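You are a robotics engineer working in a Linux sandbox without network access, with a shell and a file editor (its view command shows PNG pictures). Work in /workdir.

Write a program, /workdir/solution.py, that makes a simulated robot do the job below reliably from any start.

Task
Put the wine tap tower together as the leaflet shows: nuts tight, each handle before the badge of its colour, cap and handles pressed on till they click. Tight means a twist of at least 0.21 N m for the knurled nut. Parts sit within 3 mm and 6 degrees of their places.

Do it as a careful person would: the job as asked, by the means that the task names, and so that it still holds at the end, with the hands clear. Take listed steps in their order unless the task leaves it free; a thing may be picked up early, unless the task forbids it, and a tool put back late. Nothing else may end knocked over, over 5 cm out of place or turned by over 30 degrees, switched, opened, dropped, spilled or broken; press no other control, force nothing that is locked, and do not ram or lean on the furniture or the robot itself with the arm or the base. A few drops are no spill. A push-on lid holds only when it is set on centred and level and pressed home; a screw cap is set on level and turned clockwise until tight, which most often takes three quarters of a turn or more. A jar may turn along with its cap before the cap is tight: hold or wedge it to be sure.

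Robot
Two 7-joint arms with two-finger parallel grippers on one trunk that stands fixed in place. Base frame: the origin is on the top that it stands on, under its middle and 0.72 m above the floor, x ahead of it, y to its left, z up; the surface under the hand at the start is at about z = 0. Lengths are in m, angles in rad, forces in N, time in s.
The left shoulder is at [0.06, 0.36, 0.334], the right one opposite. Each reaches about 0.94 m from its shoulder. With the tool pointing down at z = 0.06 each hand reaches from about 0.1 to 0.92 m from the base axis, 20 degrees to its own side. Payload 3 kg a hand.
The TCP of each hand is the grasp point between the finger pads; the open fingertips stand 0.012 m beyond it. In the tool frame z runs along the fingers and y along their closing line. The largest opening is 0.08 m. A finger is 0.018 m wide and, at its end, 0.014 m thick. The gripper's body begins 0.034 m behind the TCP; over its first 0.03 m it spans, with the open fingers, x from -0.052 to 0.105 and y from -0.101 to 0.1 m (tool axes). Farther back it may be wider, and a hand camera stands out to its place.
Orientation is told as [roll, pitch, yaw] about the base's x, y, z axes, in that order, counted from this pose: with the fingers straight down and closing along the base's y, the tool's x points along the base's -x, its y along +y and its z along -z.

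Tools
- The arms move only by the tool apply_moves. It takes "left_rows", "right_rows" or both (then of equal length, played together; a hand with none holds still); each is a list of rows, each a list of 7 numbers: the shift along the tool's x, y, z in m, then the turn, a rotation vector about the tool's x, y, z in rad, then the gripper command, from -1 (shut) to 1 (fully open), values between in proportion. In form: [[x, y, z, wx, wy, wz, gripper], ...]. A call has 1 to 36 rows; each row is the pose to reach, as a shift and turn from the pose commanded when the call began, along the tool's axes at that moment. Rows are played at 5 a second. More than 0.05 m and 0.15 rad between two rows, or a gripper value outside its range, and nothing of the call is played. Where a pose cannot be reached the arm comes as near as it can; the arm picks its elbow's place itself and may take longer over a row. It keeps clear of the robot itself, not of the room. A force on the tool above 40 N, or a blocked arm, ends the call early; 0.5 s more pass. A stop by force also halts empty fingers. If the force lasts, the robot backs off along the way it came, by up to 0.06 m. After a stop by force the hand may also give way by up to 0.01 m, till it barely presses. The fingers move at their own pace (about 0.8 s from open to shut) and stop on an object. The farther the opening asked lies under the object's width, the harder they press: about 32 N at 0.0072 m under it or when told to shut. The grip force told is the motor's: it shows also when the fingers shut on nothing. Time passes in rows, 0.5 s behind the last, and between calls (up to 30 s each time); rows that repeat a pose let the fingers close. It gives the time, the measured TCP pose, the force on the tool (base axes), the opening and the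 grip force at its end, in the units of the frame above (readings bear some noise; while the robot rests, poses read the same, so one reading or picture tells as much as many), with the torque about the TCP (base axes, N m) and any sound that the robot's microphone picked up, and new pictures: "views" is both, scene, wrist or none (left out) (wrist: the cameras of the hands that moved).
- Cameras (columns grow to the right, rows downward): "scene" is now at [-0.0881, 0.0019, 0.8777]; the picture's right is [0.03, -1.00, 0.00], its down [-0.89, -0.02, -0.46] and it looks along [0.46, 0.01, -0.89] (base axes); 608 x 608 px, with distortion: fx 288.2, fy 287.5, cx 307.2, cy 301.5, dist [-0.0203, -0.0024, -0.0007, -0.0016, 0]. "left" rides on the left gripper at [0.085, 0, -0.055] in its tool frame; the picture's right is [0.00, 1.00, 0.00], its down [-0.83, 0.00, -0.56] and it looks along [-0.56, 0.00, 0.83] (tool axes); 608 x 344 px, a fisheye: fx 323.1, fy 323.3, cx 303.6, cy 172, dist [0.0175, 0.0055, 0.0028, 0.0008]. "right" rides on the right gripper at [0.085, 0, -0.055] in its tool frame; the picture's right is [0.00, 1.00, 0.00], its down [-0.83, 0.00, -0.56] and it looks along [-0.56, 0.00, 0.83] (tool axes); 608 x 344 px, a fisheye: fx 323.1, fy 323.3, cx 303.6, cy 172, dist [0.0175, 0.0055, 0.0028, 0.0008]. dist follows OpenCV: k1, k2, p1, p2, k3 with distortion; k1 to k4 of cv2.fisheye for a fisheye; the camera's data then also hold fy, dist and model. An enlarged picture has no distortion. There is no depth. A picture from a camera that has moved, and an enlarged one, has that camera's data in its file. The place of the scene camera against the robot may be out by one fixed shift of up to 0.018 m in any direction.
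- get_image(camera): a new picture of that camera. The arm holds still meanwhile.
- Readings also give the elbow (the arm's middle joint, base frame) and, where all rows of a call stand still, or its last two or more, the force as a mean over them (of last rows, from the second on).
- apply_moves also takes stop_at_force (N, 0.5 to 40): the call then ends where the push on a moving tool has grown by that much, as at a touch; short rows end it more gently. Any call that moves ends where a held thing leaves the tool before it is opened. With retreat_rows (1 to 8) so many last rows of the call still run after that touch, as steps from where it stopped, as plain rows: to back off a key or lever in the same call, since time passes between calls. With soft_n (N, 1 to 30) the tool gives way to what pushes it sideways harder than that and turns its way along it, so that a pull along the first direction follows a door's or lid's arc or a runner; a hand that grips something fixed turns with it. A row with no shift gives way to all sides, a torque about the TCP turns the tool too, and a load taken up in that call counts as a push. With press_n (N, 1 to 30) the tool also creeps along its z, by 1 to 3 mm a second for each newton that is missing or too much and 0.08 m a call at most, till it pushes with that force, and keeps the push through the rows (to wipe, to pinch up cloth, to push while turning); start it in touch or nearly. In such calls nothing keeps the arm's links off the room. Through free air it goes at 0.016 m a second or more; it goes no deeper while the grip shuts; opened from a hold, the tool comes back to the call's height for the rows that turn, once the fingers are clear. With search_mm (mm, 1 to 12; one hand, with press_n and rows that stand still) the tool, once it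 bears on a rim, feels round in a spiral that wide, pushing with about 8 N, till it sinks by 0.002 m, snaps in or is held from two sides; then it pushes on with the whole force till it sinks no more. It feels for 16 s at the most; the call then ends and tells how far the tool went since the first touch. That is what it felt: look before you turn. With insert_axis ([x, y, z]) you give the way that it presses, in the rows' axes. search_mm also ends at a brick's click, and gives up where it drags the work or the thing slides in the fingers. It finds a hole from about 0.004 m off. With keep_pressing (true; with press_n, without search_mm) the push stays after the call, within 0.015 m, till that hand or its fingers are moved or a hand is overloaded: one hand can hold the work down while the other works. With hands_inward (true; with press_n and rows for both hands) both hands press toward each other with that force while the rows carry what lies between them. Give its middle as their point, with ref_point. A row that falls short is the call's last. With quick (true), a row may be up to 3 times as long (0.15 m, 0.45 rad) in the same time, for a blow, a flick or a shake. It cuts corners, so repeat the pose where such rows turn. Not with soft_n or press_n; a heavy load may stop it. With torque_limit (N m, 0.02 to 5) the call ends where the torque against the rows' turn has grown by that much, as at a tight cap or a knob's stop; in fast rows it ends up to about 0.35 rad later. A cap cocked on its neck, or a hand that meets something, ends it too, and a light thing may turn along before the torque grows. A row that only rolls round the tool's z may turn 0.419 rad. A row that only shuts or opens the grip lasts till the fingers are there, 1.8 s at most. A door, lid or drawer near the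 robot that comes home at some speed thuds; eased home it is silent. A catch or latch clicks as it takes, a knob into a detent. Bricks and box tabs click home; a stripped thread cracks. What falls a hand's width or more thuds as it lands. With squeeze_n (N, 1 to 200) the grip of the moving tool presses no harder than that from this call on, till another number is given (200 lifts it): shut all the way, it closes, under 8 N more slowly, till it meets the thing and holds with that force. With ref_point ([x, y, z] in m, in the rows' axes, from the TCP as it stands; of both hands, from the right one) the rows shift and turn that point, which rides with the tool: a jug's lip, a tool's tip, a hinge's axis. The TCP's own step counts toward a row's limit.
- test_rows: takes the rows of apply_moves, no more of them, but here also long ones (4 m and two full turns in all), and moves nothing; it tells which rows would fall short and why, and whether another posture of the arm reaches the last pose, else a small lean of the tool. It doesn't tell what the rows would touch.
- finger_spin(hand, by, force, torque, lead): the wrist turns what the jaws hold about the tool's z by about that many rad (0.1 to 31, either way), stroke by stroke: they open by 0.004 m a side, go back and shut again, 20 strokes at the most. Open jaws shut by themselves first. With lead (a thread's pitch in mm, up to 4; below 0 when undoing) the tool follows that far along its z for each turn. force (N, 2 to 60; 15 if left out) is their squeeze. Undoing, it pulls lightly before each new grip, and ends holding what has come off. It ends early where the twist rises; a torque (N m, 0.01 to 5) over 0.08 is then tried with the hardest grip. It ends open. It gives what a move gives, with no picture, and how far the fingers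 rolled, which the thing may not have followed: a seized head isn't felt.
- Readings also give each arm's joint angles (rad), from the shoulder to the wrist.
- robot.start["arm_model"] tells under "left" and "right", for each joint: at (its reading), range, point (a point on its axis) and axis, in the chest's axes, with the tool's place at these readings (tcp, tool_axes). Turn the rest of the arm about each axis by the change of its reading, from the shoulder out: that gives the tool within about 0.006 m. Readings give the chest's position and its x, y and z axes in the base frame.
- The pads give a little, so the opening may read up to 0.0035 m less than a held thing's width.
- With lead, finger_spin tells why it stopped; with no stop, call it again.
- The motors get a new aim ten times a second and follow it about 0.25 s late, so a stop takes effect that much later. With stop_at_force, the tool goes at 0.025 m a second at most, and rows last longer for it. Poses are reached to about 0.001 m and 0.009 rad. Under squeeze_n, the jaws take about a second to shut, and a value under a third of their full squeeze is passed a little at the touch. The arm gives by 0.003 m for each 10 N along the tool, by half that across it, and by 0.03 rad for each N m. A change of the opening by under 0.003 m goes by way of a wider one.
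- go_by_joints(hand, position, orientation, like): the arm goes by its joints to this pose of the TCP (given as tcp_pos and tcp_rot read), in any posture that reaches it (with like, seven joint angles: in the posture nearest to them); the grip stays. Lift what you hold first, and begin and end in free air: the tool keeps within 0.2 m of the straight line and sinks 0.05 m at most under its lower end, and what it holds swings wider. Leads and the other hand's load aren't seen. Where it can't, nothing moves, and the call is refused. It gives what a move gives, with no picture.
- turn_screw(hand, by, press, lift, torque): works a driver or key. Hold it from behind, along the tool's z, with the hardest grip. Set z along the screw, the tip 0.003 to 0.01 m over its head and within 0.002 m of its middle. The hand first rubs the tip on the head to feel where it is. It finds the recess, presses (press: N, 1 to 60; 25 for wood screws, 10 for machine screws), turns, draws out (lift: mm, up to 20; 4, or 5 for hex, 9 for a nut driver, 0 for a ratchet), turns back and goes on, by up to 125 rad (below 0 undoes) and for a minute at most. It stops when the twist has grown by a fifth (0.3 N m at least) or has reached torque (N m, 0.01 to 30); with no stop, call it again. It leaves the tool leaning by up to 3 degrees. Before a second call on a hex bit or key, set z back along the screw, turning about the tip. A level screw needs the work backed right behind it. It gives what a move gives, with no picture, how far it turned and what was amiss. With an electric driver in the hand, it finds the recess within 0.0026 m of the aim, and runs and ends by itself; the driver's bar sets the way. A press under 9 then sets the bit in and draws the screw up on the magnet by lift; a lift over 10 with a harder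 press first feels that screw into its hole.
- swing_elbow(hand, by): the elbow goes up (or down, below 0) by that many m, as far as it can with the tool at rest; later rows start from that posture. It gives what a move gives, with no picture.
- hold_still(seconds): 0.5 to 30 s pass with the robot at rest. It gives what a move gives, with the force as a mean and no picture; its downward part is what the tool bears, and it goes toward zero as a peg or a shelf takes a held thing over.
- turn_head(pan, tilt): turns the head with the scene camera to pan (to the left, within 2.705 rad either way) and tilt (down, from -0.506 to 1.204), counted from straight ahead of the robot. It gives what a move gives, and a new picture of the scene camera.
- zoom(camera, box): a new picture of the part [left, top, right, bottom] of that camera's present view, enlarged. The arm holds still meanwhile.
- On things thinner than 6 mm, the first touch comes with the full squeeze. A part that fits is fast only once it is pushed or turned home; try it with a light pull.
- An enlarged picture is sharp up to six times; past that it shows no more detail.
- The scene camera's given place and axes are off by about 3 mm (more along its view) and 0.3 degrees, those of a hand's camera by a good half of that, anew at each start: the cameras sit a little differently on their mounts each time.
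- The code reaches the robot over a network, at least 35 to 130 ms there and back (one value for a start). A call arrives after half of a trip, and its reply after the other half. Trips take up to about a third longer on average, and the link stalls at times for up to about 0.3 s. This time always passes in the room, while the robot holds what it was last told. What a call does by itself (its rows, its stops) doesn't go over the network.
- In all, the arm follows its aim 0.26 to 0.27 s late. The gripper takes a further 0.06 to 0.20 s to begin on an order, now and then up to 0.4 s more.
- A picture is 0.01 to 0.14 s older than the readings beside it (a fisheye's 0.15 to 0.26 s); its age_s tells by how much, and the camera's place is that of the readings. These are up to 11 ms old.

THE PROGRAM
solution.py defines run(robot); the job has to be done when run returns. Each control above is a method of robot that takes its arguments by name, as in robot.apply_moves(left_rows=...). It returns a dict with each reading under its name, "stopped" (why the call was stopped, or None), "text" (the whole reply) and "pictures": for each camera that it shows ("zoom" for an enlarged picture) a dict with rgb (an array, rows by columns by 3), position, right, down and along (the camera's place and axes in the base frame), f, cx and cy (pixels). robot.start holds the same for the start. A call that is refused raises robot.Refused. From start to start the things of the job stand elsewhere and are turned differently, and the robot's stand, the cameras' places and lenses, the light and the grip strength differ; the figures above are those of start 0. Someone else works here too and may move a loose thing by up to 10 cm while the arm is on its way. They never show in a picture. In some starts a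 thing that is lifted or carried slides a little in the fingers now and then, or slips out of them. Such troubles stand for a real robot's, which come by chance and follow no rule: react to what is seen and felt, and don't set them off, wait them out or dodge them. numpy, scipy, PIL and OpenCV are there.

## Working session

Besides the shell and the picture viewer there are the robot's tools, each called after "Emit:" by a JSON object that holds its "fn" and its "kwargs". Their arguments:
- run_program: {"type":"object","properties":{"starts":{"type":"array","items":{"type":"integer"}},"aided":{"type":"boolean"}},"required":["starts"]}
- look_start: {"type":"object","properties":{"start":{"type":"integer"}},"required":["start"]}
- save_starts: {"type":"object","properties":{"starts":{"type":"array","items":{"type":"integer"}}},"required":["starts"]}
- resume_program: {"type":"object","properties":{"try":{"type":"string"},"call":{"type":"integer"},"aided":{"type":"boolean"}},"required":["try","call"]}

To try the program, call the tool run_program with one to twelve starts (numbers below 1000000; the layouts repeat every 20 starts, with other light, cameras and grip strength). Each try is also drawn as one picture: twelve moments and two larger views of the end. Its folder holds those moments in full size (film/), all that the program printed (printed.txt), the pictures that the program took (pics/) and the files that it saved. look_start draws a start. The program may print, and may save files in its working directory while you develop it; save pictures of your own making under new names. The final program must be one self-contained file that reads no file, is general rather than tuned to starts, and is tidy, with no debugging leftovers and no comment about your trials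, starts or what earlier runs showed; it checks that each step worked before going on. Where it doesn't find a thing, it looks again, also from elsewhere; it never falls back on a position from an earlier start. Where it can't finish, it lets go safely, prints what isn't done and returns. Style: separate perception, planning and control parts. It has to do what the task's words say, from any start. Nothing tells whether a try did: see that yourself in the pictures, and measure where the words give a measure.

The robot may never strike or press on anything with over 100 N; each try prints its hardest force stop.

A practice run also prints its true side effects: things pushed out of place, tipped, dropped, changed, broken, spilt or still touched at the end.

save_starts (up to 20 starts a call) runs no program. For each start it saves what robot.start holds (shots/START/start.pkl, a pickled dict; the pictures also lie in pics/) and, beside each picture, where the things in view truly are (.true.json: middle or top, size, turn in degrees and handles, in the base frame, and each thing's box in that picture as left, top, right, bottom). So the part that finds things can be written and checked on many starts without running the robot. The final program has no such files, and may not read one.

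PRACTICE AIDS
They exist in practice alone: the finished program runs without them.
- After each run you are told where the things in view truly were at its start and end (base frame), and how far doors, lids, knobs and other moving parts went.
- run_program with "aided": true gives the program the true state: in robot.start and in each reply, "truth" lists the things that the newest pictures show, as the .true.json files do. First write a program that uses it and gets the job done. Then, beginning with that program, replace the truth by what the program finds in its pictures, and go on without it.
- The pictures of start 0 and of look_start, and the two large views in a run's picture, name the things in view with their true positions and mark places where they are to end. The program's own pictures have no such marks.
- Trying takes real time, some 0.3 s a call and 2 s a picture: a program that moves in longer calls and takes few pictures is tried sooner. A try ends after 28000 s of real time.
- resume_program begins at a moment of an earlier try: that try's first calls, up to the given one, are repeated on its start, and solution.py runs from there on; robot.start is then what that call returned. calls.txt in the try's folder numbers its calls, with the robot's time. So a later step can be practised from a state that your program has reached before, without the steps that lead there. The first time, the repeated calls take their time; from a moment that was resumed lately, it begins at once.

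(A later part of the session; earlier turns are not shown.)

```bash
cd /workdir && wc -l src/*.py dev/hook.py && cat src/a_models.py
```

```text
  249 src/a_models.py
  238 src/b_vision.py
  175 src/c_find.py
  297 src/d_plan.py
  131 src/e_ctrl.py
  381 src/f_job.py
   92 dev/hook.py
 1563 total
"""Puts the wine tap tower together in the order of its leaflet.

The file has five parts: models of the things, perception, planning, control and the job.
Lengths are in metres, profiles of round things in millimetres.
"""
import math
from dataclasses import dataclass, field, replace

import cv2
import numpy as np
from scipy.ndimage import gaussian_filter1d
from scipy.optimize import least_squares, linear_sum_assignment
from scipy.spatial import cKDTree
from scipy.spatial.transform import Rotation

UP = np.array([0.0, 0.0, 1.0])


class Trouble(Exception):
    """A step did not work out."""


def unit(vector):
    return vector / np.linalg.norm(vector, axis=-1, keepdims=True)


def turn(rotation_vector):
    return Rotation.from_rotvec(rotation_vector).as_matrix()


def frame_along(axis):
    """Some right-handed axes, as columns, whose z is the given axis."""
    x = unit(np.cross(np.eye(3)[np.argmin(np.abs(axis))], axis))
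    return np.stack([x, np.cross(axis, x), axis], axis=1)


def span(reach, step):
    count = int(round(reach / step))
    return np.arange(-count, count + 1) * step


def grid(*axes):
    return np.stack(np.meshgrid(*axes, indexing="ij"), axis=-1).reshape(-1, len(axes))


def level_gap(a, b):
    return math.hypot(a[0] - b[0], a[1] - b[1])


# ======================================================================================
# Models of the things
# ======================================================================================

def circle(radius, height, angles):
    return np.stack([radius * np.cos(angles), radius * np.sin(angles), np.full_like(angles, height)], axis=1)


def skin(profile, spacing):
    """Points all over the surface that a profile sweeps round the z axis."""
    rings = []
    for corner, side in zip(profile, np.roll(profile, -1, axis=0) - profile):
        for share in np.arange(0, 1, spacing / np.linalg.norm(side)):
            radius, height = corner + share * side
            count = max(1, math.ceil(2 * math.pi * radius / spacing))
            rings.append(circle(radius, height, np.arange(count) * 2 * math.pi / count))
    return np.concatenate(rings)


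class Shape:
    """A turned body. Its profile (radius, height) runs from the foot outward, up and back in."""

    CELL = 0.0002
    SPACING = 0.0012

    def __init__(self, profile, creases):
        """creases: the corners of the profile that show as a line even inside the silhouette."""
        self.profile = np.array(profile, float) / 1000
        self.creases = creases
        self.radius, self.height = self.profile.max(axis=0)
        self.sides = np.roll(self.profile, -1, axis=0) - self.profile
        self.normals = unit(self.sides[:, ::-1] * [1, -1])
        section = np.zeros((round(self.height / self.CELL) + 2, round(self.radius / self.CELL) + 2), np.uint8)
        cv2.fillPoly(section, [np.round(self.profile / self.CELL).astype(np.int32)], 1)
        self.section = cv2.erode(section, np.ones((3, 3), np.uint8)).astype(bool)
        cloud = np.random.default_rng(0).uniform([-self.radius, -self.radius, 0], [self.radius, self.radius, self.height], (4000, 3))
        self.core = cloud[self.contains(cloud)][:60]
        self.skin = skin(self.profile, max(0.003, self.radius / 6))

    def contains(self, points):
        row = np.round(points[..., 2] / self.CELL).astype(int)
        column = np.round(np.hypot(points[..., 0], points[..., 1]) / self.CELL).astype(int)
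        within = (row >= 0) & (row < self.section.shape[0]) & (column < self.section.shape[1])
        return within & self.section[row * within, column * within]

    def outline(self, eye):
        """The points of the lines that an eye sees on the body, and the lines' directions there."""
        distance, bearing = math.hypot(eye[0], eye[1]) + 1e-9, math.atan2(eye[1], eye[0])
        points, tangents = [], []
        for index, (radius, height) in enumerate(self.profile):
            side, normal = self.sides[index], self.normals[index]
            if radius > 0:
                count = math.ceil(2 * math.pi * radius / self.SPACING)
                angles = np.arange(count) * 2 * math.pi / count
                sight = np.stack([distance * np.cos(angles - bearing) - radius, np.full(count, eye[2] - height)], axis=1)
                before, after = sight @ self.normals[index - 1] > 0, sight @ normal > 0
                angles = angles[before | after if index in self.creases else before ^ after]
                points.append(circle(radius, height, angles))
                tangents.append(circle(1.0, 0.0, angles + math.pi / 2))
            if abs(normal[0]) > 1e-6 and radius + abs(side[0]) > 0:
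                cosine = (radius - normal[1] * (eye[2] - height) / normal[0]) / distance
                count = round(np.linalg.norm(side) / self.SPACING)
                if abs(cosine) < 1 and count:
                    along = self.profile[index] + (np.arange(count)[:, None] + 0.5) / count * side
                    for angle in (bearing + math.acos(cosine), bearing - math.acos(cosine)):
                        plane = np.array([[math.cos(angle), math.sin(angle), 0], UP])
                        points.append(along @ plane)
                        tangents.append(np.tile(unit(side) @ plane, (count, 1)))
        points, tangents = np.concatenate(points), np.concatenate(tangents)
        steps = np.geomspace(0.0008, self.height + 2 * self.radius, 40)
        hidden = self.contains(points[:, None] + unit(eye - points)[:, None] * steps[:, None]).any(axis=1)
        return points[~hidden], tangents[~hidden]


class Rim:
    """The flat, ring-shaped end of a tube; its foot is the middle of that ring."""

    height = 0.0

    def __init__(self, *radii):
        self.radius = max(radii) / 1000
        angles = np.linspace(0, 2 * math.pi, 60, endpoint=False)
        self.lines = (np.concatenate([circle(radius / 1000, 0.0, angles) for radius in radii]),
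                      np.concatenate([circle(1.0, 0.0, angles + math.pi / 2) for _ in radii]))
        self.core = circle(np.mean(radii) / 1000, 0.0, angles[::3])

    def outline(self, _eye):
        return self.lines


@dataclass(frozen=True, eq=False)
class Kind:
    name: str
    shape: Shape
    colour: str
    grip_height: float = 0.0    # where along its axis the pads take it
    grip_width: float = 0.0
    seat: float = 0.0           # the height of its foot over the rim that it is put on
    sunk: float = 0.0           # how much of its foot its holder hides
    bore: float = 0.0           # the height at which its hole for the lever begins
    clicks: bool = False


COLOURS = ("green", "yellow", "pink", "red")
LEVER = Kind("lever", Shape([(0, 0), (5.8, 0), (7.5, 2), (7.5, 9), (6.7, 10.3), (6.7, 12.7), (7.4, 14), (7.4, 22), (4.15, 22),
                             (4.15, 57.4), (3, 59), (0, 59)], creases=(7, 10)),
             "brass", grip_height=0.048, grip_width=0.008, seat=-0.022, sunk=0.015)
WASHER = Kind("washer", Shape([(4.7, 0), (10.1, 0), (10.1, 7.6), (9.7, 8), (5.1, 8), (4.7, 7.4)], creases=(0, 2, 5)),
              "white", grip_height=0.004, grip_width=0.020)
NUT = Kind("nut", Shape([(11.3, 0), (15, 0), (16, 1), (16, 19), (13, 22), (4.95, 22), (4.95, 19), (11.3, 19)], creases=(0, 4, 5)),
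           "steel", grip_height=0.021, grip_width=0.0315, seat=-0.003, bore=0.019)
CAP = Kind("cap", Shape([(0, 0), (32, 0), (34.4, 3), (34.4, 9), (39.6, 9), (39.8, 11.6), (26.2, 18.6), (12, 20.2), (7, 20.5), (7, 25),
                         (11.9, 27.8), (11.9, 39), (9, 42), (0, 42)], creases=(5, 12)),
           "steel", grip_height=0.035, grip_width=0.024, seat=-0.009, sunk=0.008, clicks=True)
HANDLE_SHAPE = Shape([(0, 0), (8.85, 0), (8.85, 9), (8.85, 20), (11, 42), (12.15, 60), (12.65, 69), (11.35, 75.3), (6.4, 79), (0, 80)],
                     creases=())
HANDLES = {colour: Kind(f"{colour} handle", HANDLE_SHAPE, colour, grip_height=0.065, grip_width=0.0245, seat=0.017,
                        sunk=0.010, clicks=True) for colour in COLOURS}
KINDS = (CAP, LEVER, WASHER, NUT, *HANDLES.values())
TAP = Kind("tap", Rim(11.0, 8.93), "steel")
COLUMN = Kind("column", Rim(38.0, 35.0), "steel")

TAP_HEIGHT, TAP_SPACING = 0.204, 0.088
COLUMN_HEIGHT, COLUMN_SETBACK = 0.232, 0.100
BADGE_HEIGHT, BADGE_SETBACK = 0.211, 0.056
TRAY_HEIGHT = 0.008
THREAD_LEAD, THREAD_LENGTH = 0.002, 0.006


@dataclass(eq=False)
class Body:
    """A thing of some kind at some place."""
    kind: Kind
    foot: np.ndarray
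    axis: np.ndarray = field(default_factory=UP.copy)
    sunk: float = 0.0
    score: float = 0.0

    def at(self, height):
        return self.foot + height * self.axis

    @property
    def middle(self):
        return self.at(self.kind.shape.height / 2)

    @property
    def tip(self):
        return self.at(self.kind.shape.height)

    @property
    def tilt(self):
        return math.acos(np.clip(self.axis[2], -1, 1))

    def place(self, points):
        return self.foot + points @ frame_along(self.axis).T

    def moved(self, shift, rotation=np.eye(3), pivot=np.zeros(3)):
        return replace(self, foot=pivot + shift + rotation @ (self.foot - pivot), axis=rotation @ self.axis)


@dataclass
class Tower:
    taps: list          # from left to right
    column: Body
    colours: list       # of the badge behind each tap

    @property
    def axes(self):
        """Columns: toward its back, toward its left, up."""
        left = unit((self.taps[0].foot - self.taps[-1].foot) * [1, 1, 0])
        return np.stack([np.cross(left, UP), left, UP], axis=1)


# A pose of a hand is [x, y, z, yaw, pitch]. Its fingers always close along a level line, and a
# pitch above zero raises its camera.

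def tool_axes(pose):
    cy, sy, cp, sp = math.cos(pose[3]), math.sin(pose[3]), math.cos(pose[4]), math.sin(pose[4])
    return np.array([[-cy * cp, -sy, -cy * sp], [-sy * cp, cy, -sy * sp], [sp, 0, -cp]])


def shifted(pose, shift):
    return pose + [*shift, 0, 0]


def hand_blocks(opening):
    """The half of the hand with y above zero, in tool axes: lower corners and upper corners. The finger comes first."""
    inner = opening / 2
    blocks = np.array([[(-0.009, inner, -0.007), (0.009, inner + 0.014, 0.012)],
                       [(-0.010, inner + 0.005, -0.016), (0.010, inner + 0.021, -0.007)],
                       [(-0.011, inner + 0.002, -0.034), (0.011, inner + 0.026, -0.016)],
                       [(-0.022, 0, -0.050), (0.022, 0.106, -0.031)],
                       [(-0.033, 0, -0.106), (0.033, 0.106, -0.050)],
                       [(-0.055, 0, -0.084), (-0.029, 0.019, -0.039)],
                       [(0.069, 0, -0.084), (0.111, 0.016, -0.042)],
                       [(0.028, 0, -0.097), (0.080, 0.010, -0.058)],
                       [(-0.048, 0, -0.150), (0.048, 0.092, -0.106)]])
    return blocks[:, 0], blocks[:, 1]
```

```bash
cd /workdir && cat src/b_vision.py src/c_find.py
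```

```text
# ======================================================================================
# Perception: pictures and the fitting of models to them
# ======================================================================================

class View:
    """An undistorted picture. error: the camera's true shift and turn from its given place, in its own axes."""

    def __init__(self, picture, error, screen):
        """screen tells which points the hand itself hides from an eye."""
        self.rgb = np.asarray(picture["rgb"])
        self.focus, self.centre = picture["f"], np.array([picture["cx"], picture["cy"]])
        self.given_eye = np.asarray(picture["position"], float)
        self.given_axes = np.stack([picture["right"], picture["down"], picture["along"]], axis=1)
        self.screen = screen
        self.tone = np.log(self.rgb.astype(np.float32) + 20)
        self._edges, self._colours = {}, {}
        self.correct(error)

    def correct(self, error):
        self.eye = self.given_eye + self.given_axes @ error[:3]
        self.axes = self.given_axes @ turn(error[3:])

    def pixel(self, points):
        local = (points - self.eye) @ self.axes
        return self.centre + self.focus * local[..., :2] / np.maximum(local[..., 2:], 1e-3)

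    def on_level(self, pixels, height):
        """Where the rays through these pixels come down to that height."""
        flat = (np.asarray(pixels, float) - self.centre) / self.focus
        rays = np.concatenate([flat, np.ones_like(flat[..., :1])], axis=-1) @ self.axes.T
        return self.eye + rays * (height - self.eye[2]) / np.minimum(rays[..., 2:], -0.05)

    def scale(self, point):
        """Pixels to the metre at a point."""
        return self.focus / max((point - self.eye) @ self.axes[:, 2], 1e-3)

    def shows(self, pixels, border=3):
        return ((pixels >= border) & (pixels < np.array(self.rgb.shape[1::-1]) - border)).all(axis=-1)

    def edges(self, blur):
        """For each pixel the direction of its edge, as cosine and sine of the doubled angle; faint edges count less."""
        blur = 2 ** (round(2 * math.log2(max(blur, 1))) / 2)
        if blur not in self._edges:
            down, right = np.gradient(cv2.GaussianBlur(self.tone, (0, 0), blur) * np.float32(blur), axis=(0, 1))
            xx, yy, xy = (right * right).sum(-1), (down * down).sum(-1), (right * down).sum(-1)
            self._edges[blur] = np.stack([xx - yy, 2 * xy], axis=-1) / (xx + yy + 0.04 ** 2)[..., None]
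        return self._edges[blur]

    def colour(self, name):
        """Which pixels have this colour."""
        if name not in self._colours:
            hsv = cv2.cvtColor(cv2.GaussianBlur(self.rgb, (0, 0), 1).astype(np.float32) / 255, cv2.COLOR_RGB2HSV)
            hue, saturation, value = (hsv[..., 0] + 90) % 360 - 90, hsv[..., 1], hsv[..., 2]
            self._colours[name] = {
                "brass": (hue > 22) & (hue < 62) & (saturation > 0.58) & (value > 0.1),
                "yellow": (hue > 28) & (hue < 68) & (saturation > 0.68) & (value > 0.2),
                "green": (hue > 80) & (hue < 175) & (saturation > 0.3),
                "red": (hue > -25) & (hue < 16) & (saturation > 0.65),
                "pink": (hue > -50) & (hue < 14) & (saturation > 0.25) & (saturation <= 0.65) & (value > 0.25),
                "white": (saturation < 0.3) & (value > 0.45),
                "steel": (saturation < 0.42) & (value > 0.2),
            }[name]
        return self._colours[name]

    def look_up(self, image, pixels):
        column, row = np.moveaxis(np.round(pixels).astype(int), -1, 0)
        return image[np.clip(row, 0, image.shape[0] - 1), np.clip(column, 0, image.shape[1] - 1)]

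    def outline(self, body, whole=False):
        """The points of the body's lines that are in sight (or all of them), and the lines' normals in the picture."""
        axes = frame_along(body.axis)
        local, tangents = body.kind.shape.outline((self.eye - body.foot) @ axes)
        points = body.foot + local @ axes.T
        pixels = self.pixel(points)
        strokes = self.pixel(points + 1e-4 * tangents @ axes.T) - pixels
        normals = unit(strokes[:, ::-1] * [1, -1] + 1e-12)
        lengths = np.minimum(1.3e4 * np.linalg.norm(strokes, axis=1) / self.scale(body.middle), 1)
        evenly = np.diff(np.floor(np.cumsum(lengths)), prepend=0) > 0
        seen = evenly & (local[:, 2] >= body.sunk)
        if not whole:
            seen &= self.shows(pixels) & ~self.screen(self.eye, points)
        return points[seen], normals[seen]

    def agreement(self, pixels, normals, blur):
        """How well edges run through these pixels as the normals say, from -1 to 1."""
        wanted = np.stack([normals[:, 0] ** 2 - normals[:, 1] ** 2, 2 * normals[:, 0] * normals[:, 1]], axis=1)
        return np.einsum("...nk,nk->...", self.look_up(self.edges(blur), pixels), wanted) / len(normals)

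    def coloured(self, body, shifts=np.zeros(2)):
        """The share of the body, moved by so many pixels, that shows its colour."""
        core = body.kind.shape.core
        points = body.place(core[core[:, 2] >= body.sunk])
        return self.look_up(self.colour(body.kind.colour), self.pixel(points) + shifts[..., None, :]).mean(axis=-1)

    def trace(self, body, reach):
        """Pairs points of the body's lines with the edges that lie within reach of them."""
        points, normals = self.outline(body)
        reach = max(reach * self.scale(body.middle), 2.5)
        steps = np.linspace(-1.5 * reach, 1.5 * reach, 49)
        pixels = self.pixel(points)
        if not len(points):
            return points, normals, pixels
        lines = pixels[:, None] + normals[:, None] * steps[:, None]
        sideways = normals[:, None, ::-1] * [1, -1]
        tones = sum(cv2.remap(self.rgb, (lines + side * sideways).astype(np.float32), None, cv2.INTER_LINEAR,
                              borderMode=cv2.BORDER_REPLICATE).astype(np.float32) for side in (-2, -1, 0, 1, 2)) / 5
        pitch = steps[1] - steps[0]
        smooth = max(1.5, 0.8 / pitch)
        slope = np.linalg.norm(gaussian_filter1d(tones, smooth, axis=1, order=1), axis=-1) * smooth
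        contrast = slope / (gaussian_filter1d(tones.mean(axis=-1), smooth, axis=1) + 30)
        left, middle, right = slope[:, :-2], slope[:, 1:-1], slope[:, 2:]
        merit = ((middle >= left) & (middle > right)) * np.sqrt(contrast[:, 1:-1]) * np.exp(-(steps[1:-1] / reach) ** 2)
        rows, best = np.arange(len(points)), merit.argmax(axis=1)
        left, middle, right = left[rows, best], middle[rows, best], right[rows, best]
        offset = steps[best + 1] + pitch * np.clip(0.5 * (left - right) / (left - 2 * middle + right - 1e-9), -1, 1)
        found = (merit[rows, best] > 0) & (contrast[rows, best + 1] > 0.02) & (np.abs(offset) < reach)
        return points[found], normals[found], (pixels + normals * offset[:, None])[found]

    def misfit(self, points, normals, pixels):
        """How far points lie from their edges, in metres."""
        return ((self.pixel(points) - pixels) * normals).sum(axis=1) * ((points - self.eye) @ self.axes[:, 2]) / self.focus


def rate(body, views):
    """How well the pictures bear out that the body is there, from about 0 to 1."""
    scores = []
    for view in views:
        points, normals = view.outline(body)
        if len(points) > 15:
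            scores.append(view.agreement(view.pixel(points), normals, 0.0003 * view.scale(body.middle)))
    return float(np.mean(scores)) if scores else 0.0


def best_shift(body, views, shifts, step):
    """The body, moved by that one of the shifts which suits the pictures best. step: how far apart the shifts lie."""
    total = np.zeros(len(shifts))
    for view in views:
        points, normals = view.outline(body)
        if len(points) > 15:
            few = slice(None, None, math.ceil(len(points) / 120))
            total += view.agreement(view.pixel(points[few] + shifts[:, None]), normals[few], 0.5 * step * view.scale(body.middle))
    return replace(body.moved(shifts[total.argmax()]), score=total.max() / len(views))


def solve(misfits, doubt, tolerance):
    """The change that brings the misfits down. doubt: how large each of its numbers is likely to be."""
    def residuals(change):
        errors = misfits(change * doubt) / tolerance
        return np.concatenate([np.sign(errors) * np.sqrt(np.log1p(errors ** 2)) * 0.35, change])
    return least_squares(residuals, np.zeros(len(doubt)), max_nfev=15).x * doubt


def refine(body, views, doubt, axes=np.eye(3), pivot=None, reaches=(0.0012, 0.0007, 0.0004, 0.0003)):
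    """Fits the body to the edges. doubt: how far it may be shifted along, and turned about, the given axes."""
    pivot = body.middle if pivot is None else pivot
    fitted, change = body, np.zeros(6)
    for reach in reaches:
        traces = [view.trace(fitted, reach) for view in views]
        if sum(len(points) for points, _, _ in traces) < 10:
            break
        back = turn(axes @ change[3:])
        traces = [((points - pivot - axes @ change[:3]) @ back, *rest) for points, *rest in traces]

        def misfits(trial):
            rotation, origin = turn(axes @ trial[3:]), pivot + axes @ trial[:3]
            return np.concatenate([view.misfit(origin + points @ rotation.T, *rest) for view, (points, *rest) in zip(views, traces)])

        change = solve(misfits, np.array(doubt), reach / 4)
        fitted = body.moved(axes @ change[:3], turn(axes @ change[3:]), pivot)
    return replace(fitted, score=rate(fitted, views))


def calibrate(views, body, camera_doubt, body_doubt):
    """Finds a camera's error, and the body's place, from its pictures of that one upright body."""
    sightings = [refine(best_shift(body, [view], grid(span(0.012, 0.0005), span(0.012, 0.0005), [0]), 0.0005), [view],
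                        [0.002, 0.002, 0.002, 1e-6, 1e-6, 1e-6]) for view in views]
    traces = [(view, view.trace(seen, 0.0003), seen.foot) for view, seen in zip(views, sightings) if seen.score > 0.45]
    if len(traces) < 4:
        raise Trouble(f"the hand's camera does not find the {body.kind.name}")

    def misfits(change):
        for view in views:
            view.correct(change[:6])
        return np.concatenate([view.misfit(points - foot + body.foot + change[6:], *rest) for view, (points, *rest), foot in traces])

    doubt = np.array([*camera_doubt, *body_doubt])
    change = least_squares(lambda trial: np.concatenate([misfits(trial * doubt) / 0.0003, trial]), np.zeros(9), loss="soft_l1").x * doubt
    if np.median(np.abs(misfits(change))) > 0.0003:
        raise Trouble("the pictures of the hand's camera do not agree")
    return change[:6], body.moved(change[6:])


def sweep(view, model, least):
    """All places in the picture, at the model's height and attitude, where it may be; the best first."""
    cell, height = 0.04, model.middle[2]
    rows, columns = view.rgb.shape[:2]
    corners = view.on_level(grid([0, columns], [0, rows]), height)
    low, high = np.maximum(corners.min(axis=0), -0.9), np.minimum(corners.max(axis=0), 0.9)
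    found = []
    for x, y in grid(np.arange(low[0], high[0] + cell, cell), np.arange(low[1], high[1] + cell, cell)):
        body = model.moved(np.array([x, y, height]) - model.middle)
        origin, scale = view.pixel(body.middle), view.scale(body.middle)
        if not view.shows(origin, -cell * scale / 2):
            continue
        step = max(0.001, 1 / scale)
        shifts = grid(span(cell / 2, step), span(cell / 2, step), [0])
        slides = view.pixel(body.middle + shifts) - origin
        if not view.look_up(view.colour(body.kind.colour), origin + 1.5 * slides[::7]).any():
            continue
        likely = view.shows(origin + slides, body.kind.shape.radius * scale) & (view.coloured(body, slides) > 0.4)
        if likely.any():
            points, normals = view.outline(body, whole=True)
            few = slice(None, None, math.ceil(len(points) / 90))
            scores = view.agreement(view.pixel(points[few]) + slides[likely, None], normals[few], 0.5 * step * scale)
            shifts = shifts[likely]
            while scores.max() > least:
                best = shifts[scores.argmax()]
                found.append(replace(body.moved(best), score=scores.max()))
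                scores[np.linalg.norm(shifts - best, axis=1) < 0.015] = 0
    return apart(found)


def apart(bodies):
    """The best of the bodies, without those that would share a place with a better one."""
    kept = []
    for body in sorted(bodies, key=lambda body: -body.score):
        if all(axis_gap(body, other) > 0.8 * max(body.kind.shape.radius + min(other.kind.shape.radius, 0.008),
                                                 other.kind.shape.radius + min(body.kind.shape.radius, 0.008)) for other in kept):
            kept.append(body)
    return kept


def axis_gap(one, other):
    """How near the axes of two bodies come to each other, seen from above."""
    a, b = (np.linspace(body.foot, body.tip, 7)[:, :2] for body in (one, other))
    return np.linalg.norm(a[:, None] - b, axis=-1).min()


# ======================================================================================
# Perception: finding the things
# ======================================================================================

FIXED = 1e-6        # the doubt of a number that is known
SEEN = 0.62         # the rating from which a part counts as found


def find_tower(view):
    """The tower, as a round opening with a row of four taps before it, or None."""
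    rims = sweep(view, Body(TAP, TAP_HEIGHT * UP), 0.55)
    best, chosen = 0.0, None
    for column in sweep(view, Body(COLUMN, COLUMN_HEIGHT * UP), 0.5)[:5] if len(rims) >= 4 else ():
        for yaw in span(math.pi / 2, 0.02):
            places = column.foot + grid([-COLUMN_SETBACK], TAP_SPACING * (1.5 - np.arange(4)), [0]) @ turn(yaw * UP).T
            taps = [min(rims, key=lambda rim: level_gap(rim.foot, place)) for place in places]
            merit = column.score + sum(tap.score for tap in taps)
            if merit > best and all(level_gap(tap.foot, place) < 0.009 for tap, place in zip(taps, places)):
                best, chosen = merit, Tower(taps, column, [])
    if chosen is None:
        return None
    badge = grid([BADGE_SETBACK], span(0.028, 0.004), BADGE_HEIGHT - TAP_HEIGHT + span(0.01, 0.002)) @ chosen.axes.T
    shares = np.array([[view.look_up(view.colour(colour), view.pixel(tap.foot + badge)).mean() for colour in COLOURS]
                       for tap in chosen.taps])
    taps, colours = linear_sum_assignment(shares, maximize=True)
    chosen.colours = [COLOURS[colour] for colour in colours]
    return chosen if np.sort(shares[taps, colours])[1] > 0.2 else None


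def headings(count, tilt):
    angles = np.arange(count) * 2 * math.pi / count
    return circle(math.sin(tilt), math.cos(tilt), angles)


def tilted(body, axis):
    """The body turned about its middle."""
    return replace(body, foot=body.middle - axis * body.kind.shape.height / 2, axis=axis)


def attitudes(kind, fallen):
    """The ways in which a part may rest on a tray."""
    upright = Body(kind, TRAY_HEIGHT * UP, sunk=kind.sunk)
    if not fallen:
        return [upright]
    axes = list(headings(32 if kind.shape.height > 0.05 else 12, math.pi / 2))
    if kind is NUT:
        axes.append(-UP)
    if kind is CAP:
        axes = list(headings(12, 2.3))
    bodies = [tilted(replace(upright, sunk=0.0), axis) for axis in axes]
    return [upright] + [body.moved((TRAY_HEIGHT - lowest(body)) * UP) for body in bodies]


def lowest(body):
    return body.place(body.kind.shape.skin)[:, 2].min()


def candidates(view, kinds, fallen, least):
    found = []
    for kind in kinds:
        found += apart([body for model in attitudes(kind, fallen) for body in sweep(view, model, least)])[:8]
    return sorted(found, key=lambda body: -body.score)


def slack(body):
    """How far the tilt of a resting part may differ from that of its model."""
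    return 0.2 if body.kind is WASHER or body.tilt > 0.3 else 0.03


def locate(body, views):
    """Height and attitude of a part that the first of the pictures shows."""
    sight = views[0].eye - body.middle
    shifts = (grid(span(0.002, 0.001), span(0.002, 0.001), [0])[:, None]
              + np.arange(-0.012, 0.024, 0.0015)[:, None] * sight / sight[2]).reshape(-1, 3)
    starts = [body]
    if body.kind is WASHER and body.tilt < 0.3:
        starts += [tilted(body, axis) for axis in headings(8, 0.5)]
    starts = sorted((best_shift(start, views, shifts, 0.001) for start in starts), key=lambda start: -start.score)
    fits = [refine(start, views, [0.003] * 3 + [slack(start)] * 3, reaches=(0.002, 0.001, 0.0005)) for start in starts[:3]]
    return straightened(max(fits, key=lambda fit: fit.score))


def straightened(body):
    if body.kind is WASHER and body.axis[2] < 0:
        body = tilted(body, -body.axis)
    return tilted(body, UP.copy()) if body.tilt < 0.12 else body


def find_parts(views, kinds, fallen):
    """The loose parts that two pictures from different places show."""
    found = [locate(body, views) for body in candidates(views[0], kinds, fallen, 0.45)]
    shares = [min(view.coloured(body) for view in views) for body in found]
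    return apart([replace(body, score=body.score + 0.1 * share) for body, share in zip(found, shares)
                  if body.score > SEEN and share > 0.35 and lowest(body) > -0.004])


def find_again(body, view):
    """The part in a close picture, if it is still within a few millimetres of where it was; else None."""
    start = best_shift(body, [view], grid(span(0.008, 0.0007), span(0.008, 0.0007), [0]), 0.0007)
    fit = refine(start, [view], [0.002, 0.002, 0.0002] + [slack(body) / 3] * 3)
    return straightened(fit) if fit.score > 0.55 and view.coloured(fit) > 0.3 else None


def find_mounted(body, view):
    """The part on the tower, at whatever height near that of its place the picture shows it."""
    start = best_shift(body, [view], grid(span(0.0007, 0.0007), span(0.0007, 0.0007), span(0.008, 0.0005)), 0.0005)
    if body.kind is LEVER:
        return refine(start, [view], [0.0004, 0.0004, 0.001, 0.03, 0.03, FIXED], pivot=start.foot)
    return refine(start, [view], [0.0004, 0.0004, 0.002, 0.01, 0.01, FIXED])


def find_in_hand(body, view, position, axes):
    """The held part, which can have slid along the pads and turned between them since it was where body says."""
    doubt = [0.002, 0.0003, 0.002, 0.01, 0.06, FIXED]
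    fit = refine(body, [view], doubt, axes, position)
    if fit.score > 0.8:
        return fit
    shifts = grid(span(0.010, 0.001), [0], span(0.010, 0.001)) @ axes.T
    starts = [best_shift(body.moved(np.zeros(3), turn(angle * axes[:, 1]), position), [view], shifts, 0.001) for angle in span(0.6, 0.06)]
    others = [refine(start, [view], doubt, axes, position) for start in sorted(starts, key=lambda start: -start.score)[:4]]
    other = max(others, key=lambda other: other.score)
    return other if other.score > fit.score + 0.03 else fit


def behind_fingers(position, axes, opening):
    """A function that tells which points the fingers hide from an eye."""
    low, high = (corners[:3] for corners in hand_blocks(opening))
    low, high = np.concatenate([low, low * [1, -1, 1]]), np.concatenate([high, high * [1, -1, 1]])
    low, high = np.minimum(low, high) - 0.0006, np.maximum(low, high) + 0.0006

    def screen(eye, points):
        start, rays = (eye - position) @ axes, (points - eye) @ axes + 1e-12
        one, other = (low - start) / rays[:, None], (high - start) / rays[:, None]
        enter, leave = np.minimum(one, other).max(axis=2), np.maximum(one, other).min(axis=2)
        return ((enter < leave) & (enter < 1) & (leave > 0)).any(axis=1)
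    return screen


class Cameras:
    """Takes enlarged pictures of places, and keeps the errors of the cameras' mounts."""

    def __init__(self, link, arms):
        self.link, self.arms = link, arms
        self.errors = {name: np.zeros(6) for name in ("scene", *arms)}
        self.lenses = {}
        for name in self.errors:
            self.note(name, link.robot.start["pictures"][name])

    def carrier(self, name):
        return (self.arms[name].position, self.arms[name].axes) if name in self.arms else (np.zeros(3), np.eye(3))

    def note(self, name, picture):
        position, axes = self.carrier(name)
        self.lenses[name] = (picture, (picture["position"] - position) @ axes,
                             axes.T @ np.stack([picture["right"], picture["down"], picture["along"]], axis=1))

    def turn_head(self, pan, tilt):
        self.note("scene", self.link.call("turn_head", pan=pan, tilt=tilt)["pictures"]["scene"])

    def view(self, name, target, radius):
        """A picture of what lies within that radius of the target."""
        picture, mount, mount_axes = self.lenses[name]
        position, axes = self.carrier(name)
        x, y, z = (target - position - axes @ mount) @ axes @ mount_axes
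        fisheye, off = picture.get("model") == "fisheye", math.hypot(x, y) + 1e-9
        stretch = math.atan2(off, z) / off if fisheye else 1 / max(z, 0.05)
        size = np.array(picture["rgb"].shape[1::-1])
        half = int(np.clip(picture["f"] * radius / math.hypot(off, z) * (1 if fisheye else 1.1), 40, size.min() // 2))
        middle = np.clip(np.array([picture["cx"], picture["cy"]]) + picture["f"] * stretch * np.array([x, y]), half, size - half)
        box = [int(edge) for edge in (*(middle - half), *(middle + half))]
        screen = (behind_fingers(position, axes, self.arms[name].width) if name in self.arms
                  else lambda _eye, points: np.zeros(len(points), bool))
        return View(self.link.call("zoom", camera=name, box=box)["pictures"]["zoom"], self.errors[name], screen)
```

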